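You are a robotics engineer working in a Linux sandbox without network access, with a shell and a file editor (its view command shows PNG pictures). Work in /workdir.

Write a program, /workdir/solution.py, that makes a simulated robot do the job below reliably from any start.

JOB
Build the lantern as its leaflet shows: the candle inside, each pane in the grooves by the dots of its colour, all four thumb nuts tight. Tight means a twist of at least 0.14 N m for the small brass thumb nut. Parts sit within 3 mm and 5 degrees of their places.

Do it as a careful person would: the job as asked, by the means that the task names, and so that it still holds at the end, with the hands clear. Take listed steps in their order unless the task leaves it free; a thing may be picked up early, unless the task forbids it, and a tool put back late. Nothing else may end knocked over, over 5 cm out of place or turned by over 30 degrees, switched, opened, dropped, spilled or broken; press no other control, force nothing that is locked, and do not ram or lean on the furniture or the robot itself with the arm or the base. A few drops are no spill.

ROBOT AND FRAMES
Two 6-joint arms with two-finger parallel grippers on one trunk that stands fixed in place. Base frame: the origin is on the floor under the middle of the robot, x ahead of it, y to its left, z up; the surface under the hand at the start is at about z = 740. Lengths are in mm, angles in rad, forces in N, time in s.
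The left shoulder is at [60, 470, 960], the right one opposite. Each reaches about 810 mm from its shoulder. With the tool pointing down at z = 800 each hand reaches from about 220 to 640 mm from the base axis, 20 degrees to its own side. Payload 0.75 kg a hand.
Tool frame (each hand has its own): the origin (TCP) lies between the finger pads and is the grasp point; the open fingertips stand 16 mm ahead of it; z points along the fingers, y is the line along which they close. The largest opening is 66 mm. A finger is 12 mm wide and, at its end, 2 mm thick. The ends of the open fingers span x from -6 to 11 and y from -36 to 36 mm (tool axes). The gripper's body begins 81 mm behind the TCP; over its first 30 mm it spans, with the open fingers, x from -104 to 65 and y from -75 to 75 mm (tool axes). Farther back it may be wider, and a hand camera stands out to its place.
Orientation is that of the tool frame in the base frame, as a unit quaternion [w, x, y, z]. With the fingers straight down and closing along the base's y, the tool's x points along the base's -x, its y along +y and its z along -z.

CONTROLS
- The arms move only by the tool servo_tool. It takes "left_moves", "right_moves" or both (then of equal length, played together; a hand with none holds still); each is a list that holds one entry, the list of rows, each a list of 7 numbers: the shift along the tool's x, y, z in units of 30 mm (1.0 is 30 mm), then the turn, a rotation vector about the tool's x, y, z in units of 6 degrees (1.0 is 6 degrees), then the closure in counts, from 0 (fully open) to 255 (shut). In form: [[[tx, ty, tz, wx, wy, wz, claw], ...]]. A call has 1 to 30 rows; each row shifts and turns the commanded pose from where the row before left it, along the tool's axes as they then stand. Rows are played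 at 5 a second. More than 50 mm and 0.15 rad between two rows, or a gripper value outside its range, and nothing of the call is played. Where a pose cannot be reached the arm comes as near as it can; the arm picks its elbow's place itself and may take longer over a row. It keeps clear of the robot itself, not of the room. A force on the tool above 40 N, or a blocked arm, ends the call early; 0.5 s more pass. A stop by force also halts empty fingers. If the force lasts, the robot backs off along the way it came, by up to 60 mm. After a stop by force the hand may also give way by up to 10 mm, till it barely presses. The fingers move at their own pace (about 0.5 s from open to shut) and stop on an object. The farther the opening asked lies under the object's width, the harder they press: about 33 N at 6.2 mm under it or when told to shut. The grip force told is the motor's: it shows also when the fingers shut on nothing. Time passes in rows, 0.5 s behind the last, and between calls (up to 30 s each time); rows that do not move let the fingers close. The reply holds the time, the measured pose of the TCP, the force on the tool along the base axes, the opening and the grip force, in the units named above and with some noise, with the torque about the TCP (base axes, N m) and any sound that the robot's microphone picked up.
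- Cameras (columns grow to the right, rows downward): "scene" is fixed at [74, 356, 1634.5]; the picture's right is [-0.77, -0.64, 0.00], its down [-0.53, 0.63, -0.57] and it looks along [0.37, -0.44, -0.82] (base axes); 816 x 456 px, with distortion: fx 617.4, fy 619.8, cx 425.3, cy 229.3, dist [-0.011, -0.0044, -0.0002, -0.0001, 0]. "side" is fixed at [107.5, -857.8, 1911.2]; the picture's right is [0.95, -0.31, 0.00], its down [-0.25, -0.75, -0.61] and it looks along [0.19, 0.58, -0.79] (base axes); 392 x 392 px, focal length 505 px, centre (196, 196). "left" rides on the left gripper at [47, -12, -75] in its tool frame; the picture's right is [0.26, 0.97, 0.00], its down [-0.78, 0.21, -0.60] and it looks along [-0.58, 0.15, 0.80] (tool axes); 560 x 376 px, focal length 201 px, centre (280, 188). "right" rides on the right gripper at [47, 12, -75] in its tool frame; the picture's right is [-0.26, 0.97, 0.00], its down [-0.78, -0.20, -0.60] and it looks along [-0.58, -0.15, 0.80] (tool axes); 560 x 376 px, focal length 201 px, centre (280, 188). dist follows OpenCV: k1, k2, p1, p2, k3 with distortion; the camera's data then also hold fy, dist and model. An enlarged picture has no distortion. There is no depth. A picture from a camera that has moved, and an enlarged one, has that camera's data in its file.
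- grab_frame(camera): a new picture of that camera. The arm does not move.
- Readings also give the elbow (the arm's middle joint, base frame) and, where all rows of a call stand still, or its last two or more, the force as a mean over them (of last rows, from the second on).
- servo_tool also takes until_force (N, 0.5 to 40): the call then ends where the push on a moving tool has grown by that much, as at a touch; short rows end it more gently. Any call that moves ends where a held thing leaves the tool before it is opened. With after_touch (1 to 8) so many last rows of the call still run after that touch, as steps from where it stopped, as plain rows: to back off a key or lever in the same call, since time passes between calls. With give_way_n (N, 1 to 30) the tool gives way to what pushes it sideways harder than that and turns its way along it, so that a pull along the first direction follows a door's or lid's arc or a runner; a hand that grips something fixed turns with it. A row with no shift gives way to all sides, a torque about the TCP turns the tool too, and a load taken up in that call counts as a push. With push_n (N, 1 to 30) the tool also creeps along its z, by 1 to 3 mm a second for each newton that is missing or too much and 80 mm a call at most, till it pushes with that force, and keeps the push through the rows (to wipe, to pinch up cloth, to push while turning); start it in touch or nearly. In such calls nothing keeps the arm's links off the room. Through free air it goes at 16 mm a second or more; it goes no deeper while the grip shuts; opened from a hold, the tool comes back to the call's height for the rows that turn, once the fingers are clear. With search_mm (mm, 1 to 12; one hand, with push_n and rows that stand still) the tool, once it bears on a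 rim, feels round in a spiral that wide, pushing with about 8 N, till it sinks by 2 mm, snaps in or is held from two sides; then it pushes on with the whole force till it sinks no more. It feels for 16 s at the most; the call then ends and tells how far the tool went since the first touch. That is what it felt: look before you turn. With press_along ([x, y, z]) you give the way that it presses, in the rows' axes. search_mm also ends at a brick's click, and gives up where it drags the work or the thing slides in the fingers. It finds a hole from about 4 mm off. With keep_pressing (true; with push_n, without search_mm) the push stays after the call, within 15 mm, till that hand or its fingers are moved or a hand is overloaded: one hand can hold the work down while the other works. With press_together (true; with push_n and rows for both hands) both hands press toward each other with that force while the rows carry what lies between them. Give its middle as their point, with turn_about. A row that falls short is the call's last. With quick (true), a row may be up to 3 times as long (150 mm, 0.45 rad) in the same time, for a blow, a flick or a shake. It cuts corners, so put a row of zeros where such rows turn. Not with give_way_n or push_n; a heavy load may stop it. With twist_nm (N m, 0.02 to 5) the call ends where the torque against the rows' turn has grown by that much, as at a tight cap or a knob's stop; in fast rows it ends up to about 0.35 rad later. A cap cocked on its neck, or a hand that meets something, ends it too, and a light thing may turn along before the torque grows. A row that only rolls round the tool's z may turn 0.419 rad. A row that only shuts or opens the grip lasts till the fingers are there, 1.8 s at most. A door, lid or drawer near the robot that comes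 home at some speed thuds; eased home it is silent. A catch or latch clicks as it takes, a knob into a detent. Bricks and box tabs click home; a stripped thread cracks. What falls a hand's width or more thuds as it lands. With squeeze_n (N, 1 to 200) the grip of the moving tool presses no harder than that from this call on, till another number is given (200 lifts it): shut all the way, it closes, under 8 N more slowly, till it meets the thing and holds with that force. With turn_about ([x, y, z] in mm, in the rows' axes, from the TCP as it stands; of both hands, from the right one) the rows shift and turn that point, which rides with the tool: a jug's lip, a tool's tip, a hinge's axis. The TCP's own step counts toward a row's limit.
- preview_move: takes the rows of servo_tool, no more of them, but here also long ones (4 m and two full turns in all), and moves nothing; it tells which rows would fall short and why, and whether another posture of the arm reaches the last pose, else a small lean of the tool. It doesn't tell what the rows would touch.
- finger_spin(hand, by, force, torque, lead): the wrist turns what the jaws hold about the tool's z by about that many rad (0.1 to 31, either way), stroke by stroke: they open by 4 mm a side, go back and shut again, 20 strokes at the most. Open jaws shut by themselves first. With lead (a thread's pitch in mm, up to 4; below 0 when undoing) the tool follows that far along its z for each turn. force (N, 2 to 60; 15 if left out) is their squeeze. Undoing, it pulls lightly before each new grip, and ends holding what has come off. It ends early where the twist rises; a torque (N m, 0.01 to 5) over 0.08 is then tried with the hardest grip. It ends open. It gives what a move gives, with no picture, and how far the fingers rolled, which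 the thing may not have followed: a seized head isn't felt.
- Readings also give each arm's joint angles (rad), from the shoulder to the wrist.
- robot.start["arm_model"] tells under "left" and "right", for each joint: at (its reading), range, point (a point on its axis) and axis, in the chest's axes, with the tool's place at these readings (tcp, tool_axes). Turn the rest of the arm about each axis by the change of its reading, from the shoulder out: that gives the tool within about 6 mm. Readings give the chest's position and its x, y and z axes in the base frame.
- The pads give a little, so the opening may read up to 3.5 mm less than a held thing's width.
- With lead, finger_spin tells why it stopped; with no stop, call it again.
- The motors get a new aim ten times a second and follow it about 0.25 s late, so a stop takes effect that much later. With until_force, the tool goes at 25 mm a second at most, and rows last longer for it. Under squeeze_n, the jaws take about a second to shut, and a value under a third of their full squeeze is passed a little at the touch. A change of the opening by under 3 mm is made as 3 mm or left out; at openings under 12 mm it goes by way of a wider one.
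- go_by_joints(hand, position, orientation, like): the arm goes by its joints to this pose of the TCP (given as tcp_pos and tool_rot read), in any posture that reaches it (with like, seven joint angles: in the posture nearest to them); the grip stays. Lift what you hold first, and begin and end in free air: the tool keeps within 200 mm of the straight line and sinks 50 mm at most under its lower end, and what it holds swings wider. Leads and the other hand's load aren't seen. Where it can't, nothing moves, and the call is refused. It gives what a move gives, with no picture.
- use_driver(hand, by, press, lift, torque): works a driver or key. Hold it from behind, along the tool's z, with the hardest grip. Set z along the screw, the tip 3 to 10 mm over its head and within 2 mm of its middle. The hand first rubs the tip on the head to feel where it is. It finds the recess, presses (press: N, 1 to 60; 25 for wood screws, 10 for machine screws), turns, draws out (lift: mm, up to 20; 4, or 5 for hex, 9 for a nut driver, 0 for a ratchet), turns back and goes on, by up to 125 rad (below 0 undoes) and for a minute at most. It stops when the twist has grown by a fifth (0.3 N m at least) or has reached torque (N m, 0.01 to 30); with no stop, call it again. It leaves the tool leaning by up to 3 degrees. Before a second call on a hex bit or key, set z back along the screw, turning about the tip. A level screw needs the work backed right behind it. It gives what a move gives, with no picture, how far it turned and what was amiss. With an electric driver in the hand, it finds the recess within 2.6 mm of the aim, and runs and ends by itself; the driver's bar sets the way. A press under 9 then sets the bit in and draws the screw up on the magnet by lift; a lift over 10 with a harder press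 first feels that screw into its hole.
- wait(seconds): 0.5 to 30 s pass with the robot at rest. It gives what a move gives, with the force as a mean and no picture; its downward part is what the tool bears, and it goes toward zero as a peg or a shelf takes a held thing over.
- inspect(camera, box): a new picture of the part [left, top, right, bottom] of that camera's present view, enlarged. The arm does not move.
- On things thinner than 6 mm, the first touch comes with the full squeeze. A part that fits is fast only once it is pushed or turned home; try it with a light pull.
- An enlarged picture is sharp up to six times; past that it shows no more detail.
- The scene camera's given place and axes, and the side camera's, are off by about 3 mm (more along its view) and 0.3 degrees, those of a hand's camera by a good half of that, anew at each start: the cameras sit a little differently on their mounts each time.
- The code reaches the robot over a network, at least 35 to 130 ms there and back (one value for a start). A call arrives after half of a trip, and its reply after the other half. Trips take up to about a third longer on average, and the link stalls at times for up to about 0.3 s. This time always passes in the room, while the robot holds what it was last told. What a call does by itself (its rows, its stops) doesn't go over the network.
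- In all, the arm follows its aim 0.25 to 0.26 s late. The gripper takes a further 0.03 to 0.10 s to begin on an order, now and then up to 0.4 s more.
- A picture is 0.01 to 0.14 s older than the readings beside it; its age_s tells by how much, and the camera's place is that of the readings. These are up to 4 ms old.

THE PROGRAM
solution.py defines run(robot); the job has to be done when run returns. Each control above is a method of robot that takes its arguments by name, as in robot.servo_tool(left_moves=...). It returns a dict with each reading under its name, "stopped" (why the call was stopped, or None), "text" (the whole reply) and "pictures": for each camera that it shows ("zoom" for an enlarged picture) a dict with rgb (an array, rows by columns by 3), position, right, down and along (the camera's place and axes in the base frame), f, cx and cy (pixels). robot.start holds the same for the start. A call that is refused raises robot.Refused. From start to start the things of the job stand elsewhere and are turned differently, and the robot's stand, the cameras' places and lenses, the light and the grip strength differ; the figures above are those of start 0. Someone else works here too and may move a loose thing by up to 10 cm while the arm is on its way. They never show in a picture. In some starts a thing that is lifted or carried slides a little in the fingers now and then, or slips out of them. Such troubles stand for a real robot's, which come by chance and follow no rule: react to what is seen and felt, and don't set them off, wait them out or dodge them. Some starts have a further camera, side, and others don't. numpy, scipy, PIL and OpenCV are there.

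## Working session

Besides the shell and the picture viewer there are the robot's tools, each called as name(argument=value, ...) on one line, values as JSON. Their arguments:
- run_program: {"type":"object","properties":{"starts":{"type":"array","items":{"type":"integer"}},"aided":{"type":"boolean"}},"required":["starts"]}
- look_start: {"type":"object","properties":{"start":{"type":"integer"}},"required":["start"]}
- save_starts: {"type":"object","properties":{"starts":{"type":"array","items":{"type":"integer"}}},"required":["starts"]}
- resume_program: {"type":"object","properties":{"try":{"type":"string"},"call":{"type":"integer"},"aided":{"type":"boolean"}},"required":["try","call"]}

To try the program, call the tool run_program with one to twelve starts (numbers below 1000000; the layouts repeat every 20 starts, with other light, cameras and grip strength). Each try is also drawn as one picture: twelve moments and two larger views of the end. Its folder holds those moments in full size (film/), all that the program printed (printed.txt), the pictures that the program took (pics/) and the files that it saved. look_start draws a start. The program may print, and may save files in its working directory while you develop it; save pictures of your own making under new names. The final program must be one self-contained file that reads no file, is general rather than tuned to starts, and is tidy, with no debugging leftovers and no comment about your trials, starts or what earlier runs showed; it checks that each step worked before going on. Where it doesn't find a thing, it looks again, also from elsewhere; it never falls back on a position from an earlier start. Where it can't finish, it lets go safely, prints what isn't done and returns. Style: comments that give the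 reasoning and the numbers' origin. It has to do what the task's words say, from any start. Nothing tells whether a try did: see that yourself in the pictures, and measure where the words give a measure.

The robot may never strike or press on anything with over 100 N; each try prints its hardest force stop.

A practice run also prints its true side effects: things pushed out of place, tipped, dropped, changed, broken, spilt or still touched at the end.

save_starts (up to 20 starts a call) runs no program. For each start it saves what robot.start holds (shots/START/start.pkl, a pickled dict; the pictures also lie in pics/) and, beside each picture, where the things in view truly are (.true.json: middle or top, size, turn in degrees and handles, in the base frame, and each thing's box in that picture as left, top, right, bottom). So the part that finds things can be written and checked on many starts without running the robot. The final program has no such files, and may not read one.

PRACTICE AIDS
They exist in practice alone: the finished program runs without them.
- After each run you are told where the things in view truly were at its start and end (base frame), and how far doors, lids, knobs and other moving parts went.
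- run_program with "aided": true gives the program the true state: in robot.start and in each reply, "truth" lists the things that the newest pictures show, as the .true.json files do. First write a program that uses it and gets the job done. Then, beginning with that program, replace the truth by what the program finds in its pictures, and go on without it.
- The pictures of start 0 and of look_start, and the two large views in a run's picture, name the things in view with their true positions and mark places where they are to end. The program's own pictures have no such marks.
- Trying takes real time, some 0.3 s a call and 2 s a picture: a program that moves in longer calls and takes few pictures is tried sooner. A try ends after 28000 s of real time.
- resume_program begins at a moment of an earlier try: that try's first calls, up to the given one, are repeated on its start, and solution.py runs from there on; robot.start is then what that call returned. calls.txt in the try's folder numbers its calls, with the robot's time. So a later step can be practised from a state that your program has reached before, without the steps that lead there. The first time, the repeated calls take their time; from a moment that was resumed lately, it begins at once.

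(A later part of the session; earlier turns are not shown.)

```bash
cd /workdir && ls && wc -l src/*.py
```

```text
__pycache__
a1.py
a2.py
backup
bk.sh
build.sh
cal5.pkl
ed.py
ev.py
fk.py
ld.py
mont.py
o1.txt
o2.txt
o_40.pkl
o_44.pkl
pics
plot.py
res.sh
rs.py
runs
shots
solution.py
src
st1.py
start0
t1.py
t2.py
t3.py
t4.py
t5.py
t6.py
t7.py
t8.py
t9.py
tab.py
tab2.py
tp.py
v
    94 src/dev.py
    38 src/e1.py
    31 src/e2.py
    14 src/e3.py
    60 src/e4.py
     8 src/e5.py
    11 src/e6.py
    56 src/e7.py
    31 src/e8.py
    43 src/e9.py
   148 src/p1_geometry.py
   152 src/p1b_kit.py
   270 src/p2_view.py
   327 src/p3_arm.py
   120 src/p4_calibrate.py
   257 src/p5_bench.py
   229 src/p6_plan.py
   435 src/p7_hands.py
   259 src/p8_job.py
     4 src/state.py
    74 src/v0.py
    80 src/x0.py
  2741 total
```

```bash
cd /workdir && cat src/p7_hands.py
```

```text
# ----------------------------------------------------------------------------
# Handling: taking, carrying, handing over and setting in
# ----------------------------------------------------------------------------

# The pads fix a part sideways; along them it may shift and swing.
PLAY_IN_HAND = np.array([2.5, 0.4, 2.5, 0.012, 0.05, 0.012])
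# Every part has a lead-in of 1.3 mm or more, so these aims leave no gap between them.
SIDE_AIMS = 1.2 * np.array([(0, 0, 0), (0, 1, 0), (0, -1, 0), (1, 0, 0), (-1, 0, 0), (0, 0, 0)])
WRIST_TURN = 2.85       # to either side, just inside the last joint's range
WRIST_FRICTION = 0.025  # N m, as read while that joint turns freely


def centred(held, kind):
    """A pose in the tool's frame, with the part in the middle between the pads and square to them."""
    grip = apply(held, UP * kind.hold[0])
    face = held[:3, np.argmax(abs(held[1, :2]))]
    square = turn(np.cross(face * np.sign(face[1]), (0, 1, 0)) * (kind is not ROOF))    # its knob is round
    return frame(grip * (1, 0, 1), square) @ frame(-grip) @ held


def is_gripped(arm, kind):
    """The pads give by up to 3.5 mm, and by about 1 mm on a pane."""
    return max(kind.width - 4, 0.8) < arm.width < kind.width + 2


class Hands(Planner):
    # --- looking ---

    def note_base(self, pose):
        """The base has been seen at this pose; what is fitted to it goes along."""
        before, self.base.pose = self.base.pose, upright(*pose[:2, 3], BASE_TOP, yaw_of(pose))
        for thing in self.things:
            if thing.fitted:
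                thing.pose = self.base.pose @ inverse(before) @ thing.pose

    def look_at_base(self, arm):
        """Measure the base anew. Returns its pose just as this camera sees it, the arm's errors included."""
        view = arm.look(apply(self.base.pose, RODS * 1.4), 1.15)
        pose, count = fit_dots_near(view, self.base.pose, BASE_DOTS)
        if count < 18:
            raise Trouble("the base's dots don't show")
        self.note_base(pose)
        return pose

    def look_at_roof(self, arm):
        """The same by the dots of the fitted roof, which hides the base from above."""
        view = arm.look(apply(self.roof.pose, RODS * 1.1), 1.15)
        pose, count = fit_dots_near(view, self.roof.pose, ROOF_DOTS)
        if count < 10:
            raise Trouble("the roof's dots don't show")
        base = pose @ inverse(self.roof.pose) @ self.base.pose
        self.note_base(base)
        return base

    def visit_base(self, arm):
        """Measure the base from over a corner, where two rows of its dots show even with the panes in."""
        heading = 0.45 + wrapped(yaw_of(self.base.pose) + np.pi / 4 - 0.45, np.pi / 2)
        self.lookout(arm, self.base.place + UP * 40, 1050, heading, back=150)
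        if not self.roof.fitted:
            self.look_at_base(arm)
            return
        # The roof has a millimetre of play on the rods, so the two are measured apart.
        roof = self.look_at_roof(arm) @ inverse(self.base.pose) @ self.roof.pose
        self.look_at_base(arm)
        self.roof.pose = upright(*roof[:2, 3], ROOF_TOP, yaw_of(roof))
        if abs(roof[2, 3] - ROOF_TOP) > 2.5:
            raise Trouble("the roof doesn't lie on the posts")

    def search_base(self, arm):
        """Look from above for a base that isn't where it was; a fitted roof stands in for it."""
        top = self.roof if self.roof.fitted else self.base
        self.lookout(arm, top.place)
        guess = spot(top.kind, arm.look(), top.place, 150)[0][1]
        view = arm.look(apply(guess, RODS * 1.4), 1.4)
        if top is self.base:
            guess = settle_on_rows(view, spot(BASE, view, guess[:3, 3], 20)[0][1])
        yaw = yaw_of(top.pose) + wrapped(yaw_of(guess) - yaw_of(top.pose), top.kind.period)
        pose, count = fit_dots_near(view, upright(*guess[:2, 3], top.place[2], yaw), top.kind.dots)
        if count < 0.2 * len(top.kind.dots):
            raise Trouble("the base isn't to be seen")
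        self.note_base(pose @ inverse(top.pose) @ self.base.pose)

    def look_at_load(self, arm):
        """Measure how the part sits in the fingers."""
        thing, kind = arm.thing, arm.thing.kind
        if not is_gripped(arm, kind):
            raise Trouble(f"the {kind.name} has slipped out of the {arm.side} hand")
        # A tilted hand's camera may look down the axis of a round part, and then can't tell how deep it sits.
        if not kind.period and thing.held[2, 2] > -0.99:
            return
        view = arm.look(apply(arm.pose @ thing.held, kind.shape), 1.85 if kind is NUT else 1.25)
        guess = view.tool @ centred(thing.held, kind)
        if kind.dots is not None:
            pose, count = fit_dots(view, guess, kind.dots)
            if count >= 10:
                thing.held = inverse(view.tool) @ pose
                return
        # The outline of a squat, round part says too little of its lean.
        play = PLAY_IN_HAND * ([1, 1, 1, 1, 1, 1] if kind.period else [1, 1, 1, 0.02, 0.02, 0])
        # While the outline fits badly the search is widened along the pads; a wider one must fit clearly better.
        best, best_share = None, 0.45
        for slack in (1, 2.5, 5):
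            if best_share < 0.8:
                pose, share = fit_outline(view, guess, kind, play * (slack, 1, slack, 1, slack, 1),
                                          backed(view.tool, -kind.hold[1]))
                if share > best_share + 0.05:
                    best, best_share = pose, share
        if best is None:
            raise Trouble(f"the {kind.name} doesn't show in the {arm.side} hand")
        thing.held = inverse(view.tool) @ best

    def look_at_offer(self, pane, grip):
        """Measure with the right hand's camera where the left hand holds a pane."""
        guess = self.left.pose @ pane.held
        view = self.right.look(apply(guess, pane.kind.shape), 1.3)
        pane.pose, share = fit_outline(view, guess, pane.kind, (2, 2, 1, 0.008, 0.008, 0.015),
                                       guess @ grip, gripper_at(self.left.pose, self.left.width))
        if share < 0.4:
            raise Trouble(f"the right hand doesn't see the {pane.kind.name} held out to it")

    def shows_in_place(self, arm, thing):
        """Whether a part just set in stands there. The outline tells for a dark post, else the colour of the top."""
        kind = thing.kind
        view = arm.look(apply(thing.pose, kind.shape), 1.2)
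        if kind is POST:
            return fit_outline(view, thing.pose, kind, (0.7, 0.7, 2.5, 0, 0, 0), others=self.obstacles([thing]))[1] > 0.4
        colour, points = kind.cues[0][0], apply(thing.pose, kind.cues[0][1])
        columns, rows = view.project(points[view.sees(points)]).round().astype(int).T
        return cv2.dilate(colour_map(view.rgb, colour), np.ones((9, 9)))[rows, columns].mean() > 0.5

    # --- taking and putting down ---

    def close_on(self, arm, thing, tool):
        """From a pose behind the grip, go in and shut the fingers."""
        kind = thing.kind
        # The hand lines up first, so that no fingertip comes down on the part.
        in_line = tool @ frame(apply(inverse(tool), arm.pose[:3, 3]) * (1, 0, 1))
        arm.trim(in_line, UP * 16, across=2, height=5, lean_deg=2.5, yaw_deg=4, tries=5)
        arm.move(backed(tool, 2), 70)
        if apply(inverse(tool), arm.pose[:3, 3])[2] < -10:
            self.let_go(arm, kind)
            raise Trouble(f"the {arm.side} hand was held up on its way to the {kind.name}")
        arm.trim(tool, UP * kind.hold[1], across=1.2, height=1.0, lean_deg=1.0, yaw_deg=1.2 if kind.holder else 9)
        arm.set_fingers(0)
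        if not is_gripped(arm, kind):
            width = arm.width
            self.let_go(arm, kind)
            raise Trouble(f"the fingers shut to {width:.0f} mm on the {kind.name}")
        if not kind.period:     # a round part takes its turn from the tool
            thing.pose = upright(*thing.place, bearing(tool[:3, 1]) - np.pi / 2)
        thing.held = centred(inverse(arm.pose) @ thing.pose, kind)
        arm.thing = thing

    def let_go(self, arm, kind, back=None):
        arm.thing = None
        arm.set_fingers(max(kind.width, arm.width) + 2 * FINGER_ROOM)
        self.rise(arm, back or hover_distance(kind), arm.pose[:3, 2])

    def rise(self, arm, distance, against=-UP):
        """Draw straight back; inwards or less far where the arm is too short for that."""
        paths = (arm.column(arm.pose, -share * distance * against, np.sign(arm.q[4]), 18) for share in (1, 0.8, 0.6))
        path = next(filter(None, paths), None)
        arm.follow(path and path + path[-1:])
        if not arm.aim_known:
            arm.go_by_joints(arm.q)

    def take(self, arm, thing, ways, bend=1):
        """Pick up a standing part with one of the given holds."""
        kind = thing.kind
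        self.use(arm)
        arm.set_fingers(kind.width + 2 * FINGER_ROOM)
        for _ in range(3):
            tool = next(grips(arm, kind, thing.pose, ways, self.obstacles([thing]), bend), None)
            if tool is None:
                raise Trouble(f"the {arm.side} hand has no clear grip on the {kind.name}")
            on_part = inverse(thing.pose) @ tool
            self.travel(arm, backed(tool, hover_distance(kind)), bend)
            if self.look_again(arm, thing) < 3:
                break
        self.close_on(arm, thing, thing.pose @ on_part)
        self.rise(arm, 40)
        self.look_at_load(arm)

    def height_over(self, arm, seated):
        return (arm.pose @ arm.thing.held)[2, 3] - seated[2, 3]

    def stand_on(self, arm, seated):
        """Lower the held part in small steps till the arm stays behind: something bears it then.

        A step is 6 mrad at the shoulder, which makes the push 7 to 20 N. Weak fingers slide down
        the part instead, so the hand goes 6 mm past the seat at most. Tells how high the part stands.
        """
        step = 0.006 * norm((arm.pose[:3, 3] - arm.shoulder)[:2])
        sent = height = self.height_over(arm, seated)
        while height - sent < 1.3 * step and height > -6:
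            sent -= step
            arm.move(raised(seated, sent) @ inverse(arm.thing.held), learn=False)
            height = self.height_over(arm, seated)
        arm.relax()
        return height

    def put_down(self, arm, spots):
        """Stand the held part on the first of the spots that the hand gets to; tells whether there was one."""
        thing, bend, obstacles = arm.thing, np.sign(arm.q[4]), self.obstacles()
        tools = (tool for spot in spots for tool in grips(arm, thing.kind, spot, [inverse(thing.held)], obstacles, bend))
        tool = next(tools, None)
        if tool is None:
            return False
        level = (tool @ thing.held)[2, 3]
        self.travel(arm, raised(tool, 20), bend)
        self.look_at_load(arm)
        pose = tool @ thing.held
        pose = upright(*pose[:2, 3], level, yaw_of(pose))
        arm.move(raised(pose, 2) @ inverse(thing.held), 40)
        self.stand_on(arm, pose)
        thing.pose, thing.held = pose, None
        self.let_go(arm, thing.kind)
        self.look_again(arm, thing)
        return True

    def set_aside(self, arm):
        """Put the held part on the table: back where it stood there, or on a free spot."""
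        thing = arm.thing
        spots = self.free_spots(thing.kind, self.obstacles())
        self.use(arm)
        return self.put_down(arm, spots if thing.kind.holder or thing.place[2] > BASE_TOP else [thing.pose, *spots])

    def ferry(self, thing, stand=None, keep_free=(), takers=3):
        arm, way, spot = self.plan_ferry(thing, stand, keep_free, takers)
        self.take(arm, thing, [way])
        # The part sits a little otherwise in the fingers than planned, so the spot gives a little too.
        if not self.put_down(arm, [spot, *(frame(shift) @ spot for radius in (4, 8) for shift in circle(radius, 0, 8))]):
            raise Trouble(f"the {thing.kind.name}'s new spot is out of reach")

    def hand_over(self, pane):
        """The right hand takes a pane by its top edge from the left one, which holds it by a side."""
        left, right, kind = self.left, self.right, pane.kind
        self.use(left)
        giver, hover, grip = self.plan_hand_over(pane)
        self.travel(left, giver, -1)
        self.look_at_load(left)
        right.set_fingers(kind.width + 2 * FINGER_ROOM)
        self.travel(right, left.pose @ pane.held @ hover)
        self.look_at_offer(pane, grip)
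        self.close_on(right, pane, pane.pose @ grip)
        self.let_go(left, kind, PARTING)
        self.look_at_load(right)

    # --- the base ---

    def tow(self, rod, poses):
        """Slide the base along the given poses by a rod, unless it isn't at the first of them any more."""
        arm, tools = self.right, self.tow_grip(rod, poses)
        self.visit_base(arm)
        if not tools or norm(self.base.place - poses[0][:3, 3]) > 3:
            return
        arm.set_fingers(BASE.width + 2 * FINGER_ROOM + 6)
        self.travel(arm, backed(tools[0], 45))
        arm.move(tools[0], 60)
        arm.trim(tools[0], across=2, height=3, lean_deg=2, yaw_deg=9)
        arm.set_fingers(0)
        if not is_gripped(arm, BASE):
            raise Trouble("the fingers missed the base's rod")
        arm.follow([arm.angles_for(tool, 1, FULL_STRETCH) for tool in tools[1:] + tools[-1:]], learn=False)
        arm.relax()
        self.note_base(frame((arm.pose - tools[-2])[:3, 3]) @ poses[-1])
        self.let_go(arm, BASE, 45)
        self.search_base(arm)

    # --- setting in ---

    def easiest(self, arm, places, entry):
        """Of poses in the base's frame that are all right for the held part, the one that suits the arm best.

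        places has each with a cost of its own, in radians of the wrist's turn.
        """
        thing, options = arm.thing, []
        for place, cost in places:
            tool = self.base.pose @ place @ inverse(thing.held)
            path = [arm.angles_for(raised(tool, height), 1, FULL_STRETCH) for height in (entry + 10, entry / 2, 0)]
            if is_smooth(path) and abs(path[0][5]) < WRIST_TURN:
                gap = clearance(gripper_at(tool, thing.kind.width + 2 * FINGER_ROOM), self.obstacles())
                options.append((cost + abs(path[0][5]) + 2 * abs(path[0][3]) + max(12 - gap, 0), place))
        if not options:
            raise Trouble(f"the {thing.kind.name}'s place is out of reach")
        return min(options, key=lambda option: option[0])[1]

    def shoulder_step(self, arm, distance):
        """The turn of the shoulder alone that lowers the hand by about a distance."""
        return np.eye(6)[1] * distance / norm((arm.pose[:3, 3] - arm.shoulder)[:2])

    def aim(self, arm, place, entry, locate, looks=4, **tolerances):
        """Hold the part just over its entry, such that the shoulder alone takes it in.

        Joints that aren't moved stay put by their friction, so that last bit
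        of the way is exact. Returns the part's seated pose as the camera sees it.
        """
        thing = arm.thing
        for turn_number in range(looks):
            seated = locate(arm) @ place
            self.look_at_load(arm)
            tip = thing.held[:3, 3]
            q = arm.angles_for(raised(seated, entry) @ inverse(thing.held), 1, FULL_STRETCH + 1)
            if q is None:
                raise Trouble(f"the {thing.kind.name}'s place is out of reach")
            goal, before = arm.pose_at(q - self.shoulder_step(arm, 6)), arm.q
            if norm(goal[:3, 3] - arm.pose[:3, 3]) > 8:
                arm.move(raised(goal, 2), 50)
            if arm.trim(goal, tip, **tolerances) and norm(arm.q - before) < 0.02 + 0.02 * turn_number:
                break
        return seated

    def enter(self, arm, places, entry, locate, floor=0.0, **tolerances):
        """Bring the held part over its place and start it in, no lower than the floor.

        entry is its height where it meets the lead-in; locate measures the base's pose.
        Returns the place that was chosen, and the part's seated pose.
        """
        # A pane first has to pass between the rods, with 3.5 mm to each, so it is lined up over them.
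        thing = arm.thing
        top = ROD_TOP - 3 - BASE_TOP if thing.kind in PANES.values() else entry
        place = self.easiest(arm, places, top)
        self.use(arm)
        self.travel(arm, raised(self.base.pose @ place, top + 15) @ inverse(thing.held))
        if top > entry:
            self.aim(arm, place, top, locate, 1, across=1.2, height=2, lean_deg=1.5, yaw_deg=1.5)
        for shift in SIDE_AIMS:
            seated = self.aim(arm, place @ frame(shift), entry, locate, **tolerances) @ frame(-shift)
            step = self.shoulder_step(arm, self.height_over(arm, seated) - max(entry - 9.5, floor - 2))
            arm.follow([arm.q + step * share for share in (0.1, 0.4, 0.7, 1, 1)], learn=False)
            inside, wrist = max(entry - 5, floor + 1.5), arm.aim[5]
            if thing.kind is NUT and self.height_over(arm, seated) > inside:
                # Turned under that push it slides down the rod's point; backwards, so that no thread takes.
                arm.roll(max(-0.9, -3 - wrist))
            if self.height_over(arm, seated) < inside:
                return place, seated
            self.rise(arm, 14)
            if thing.kind is NUT:
                arm.roll(wrist - arm.aim[5])
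        raise Trouble(f"the {thing.kind.name} won't go in")

    def set_in(self, arm, places, entry, locate, **tolerances):
        """Lower the held part into the lantern till it stands, and let go."""
        thing = arm.thing
        place, seated = self.enter(arm, places, entry, locate, **tolerances)
        home = seated @ inverse(thing.held)
        if entry > 30:
            arm.move(raised(home, 12), 55, learn=False)
            arm.trim(raised(home, 12), across=1.5, height=4, lean_deg=1.2, yaw_deg=1.5, tries=4)
        if self.height_over(arm, seated) > 3:
            arm.move(raised(home, 1), 30, learn=False)
        # The camera sees a held pane almost along its height, and so knows that only within 2 mm.
        height = self.stand_on(arm, seated)
        if height > (4.5 if thing.kind in PANES.values() else 2.2):
            raise Trouble(f"the {thing.kind.name} stands {height:.0f} mm too high")
        thing.pose, thing.held = self.base.pose @ place, None
        thing.fitted = thing.done = True
        self.let_go(arm, thing.kind)
        # The roof is measured on the next visit.
        if thing.kind is not ROOF and not self.shows_in_place(arm, thing):
            self.lose(thing, thing.place)
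            raise Trouble(f"the {thing.kind.name} doesn't stand in its place")

    # --- the nuts ---

    def look_at_nut(self, arm, nut):
        """Measure a nut on its rod; tells whether it is there. The lantern walks a little with each stroke."""
        view = arm.look(apply(nut.pose, NUT.shape), 2.2)
        pose, share = fit_outline(view, nut.pose, NUT, (2, 2, 0.7, 0, 0, 0))
        if share < 0.6:
            pose, share = max((pose, share), fit_outline(view, nut.pose, NUT, (4, 4, 3, 0, 0, 0)), key=lambda fit: fit[1])
        if share > 0.5:
            self.note_base(frame((pose[:3, 3] - nut.place) * FLAT) @ self.base.pose)
            nut.pose[2, 3] = max(pose[2, 3], ROOF_TOP)
        return share > 0.5

    def grip_nut_anew(self, arm, nut):
        """Let go of a nut on its rod, turn the wrist back, and take it again in the middle of the pads."""
        arm.set_fingers(NUT.width + 12)
        arm.roll(-WRIST_TURN - arm.aim[5])
        if not self.look_at_nut(arm, nut):
            raise Trouble("the nut doesn't show on its rod")
        # The fingertips stay 2.5 mm over the roof, so that the knurled rim ends up between the pads.
        goal = frame((*nut.place[:2], ROOF_TOP + 18.5), tool_axes(bearing(arm.pose[:3, 1]) - np.pi / 2))
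        if nut.place[2] > ROOF_TOP + NUT_START + 3:
            nut.fitted = False
            self.close_on(arm, nut, raised(goal, nut.place[2] - ROOF_TOP))
            raise Trouble("the nut hasn't taken its thread")
        if norm(goal[:3, 3] - arm.pose[:3, 3]) > 8:
            arm.move(raised(goal, 2), 50)
        if norm(goal[:3, 3] - arm.pose[:3, 3]) > 2:
            arm.trim(goal, across=0.8, height=1.0, lean_deg=1.5, yaw_deg=9)
            arm.relax()
        arm.set_fingers(0)
        if not is_gripped(arm, NUT):
            raise Trouble("the fingers missed the nut on its rod")

    def twist(self, arm):
        """Turn the nut on in small steps, till the pads slip; tells the torque that it then holds.

        The seat takes about 0.3 N m a radian, and the pads slip at 0.16 to 0.25 N m, by the grip's strength.
        """
        readings = []
        for _ in range(5):
            arm.roll(0.11)
            readings.append(arm.wrist_torque())
        return np.mean(readings[2:]) - WRIST_FRICTION

    def run_down(self, arm, nut):
        """Screw a nut down to the roof in strokes of the wrist.

        The stop is set well under the torque at which the pads slip, as they would roll off the nut.
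        """
        for _ in range(16):
            before = arm.q[5]
            stiff = arm.roll(WRIST_TURN - arm.aim[5], twist_nm=0.05)
            if not is_gripped(arm, NUT):
                raise Trouble("the fingers have rolled off the nut")
            nut.pose[2, 3] = max(nut.place[2] - PITCH * (arm.q[5] - before) / (2 * np.pi), ROOF_TOP)
            self.grip_nut_anew(arm, nut)
            if stiff and nut.place[2] < ROOF_TOP + 1.5:
                if self.twist(arm) > 0.06:
                    return
                self.grip_nut_anew(arm, nut)
        raise Trouble("a nut doesn't come to its seat")

    def tighten(self, arm, nut):
        """Twist a seated nut with fresh grips till it is tight with some to spare; tells the best torque."""
        torque = 0.0
        for _ in range(5):
            self.grip_nut_anew(arm, nut)
            torque = max(torque, self.twist(arm))
            if torque > TIGHT * 1.2:
                break
        return torque
```

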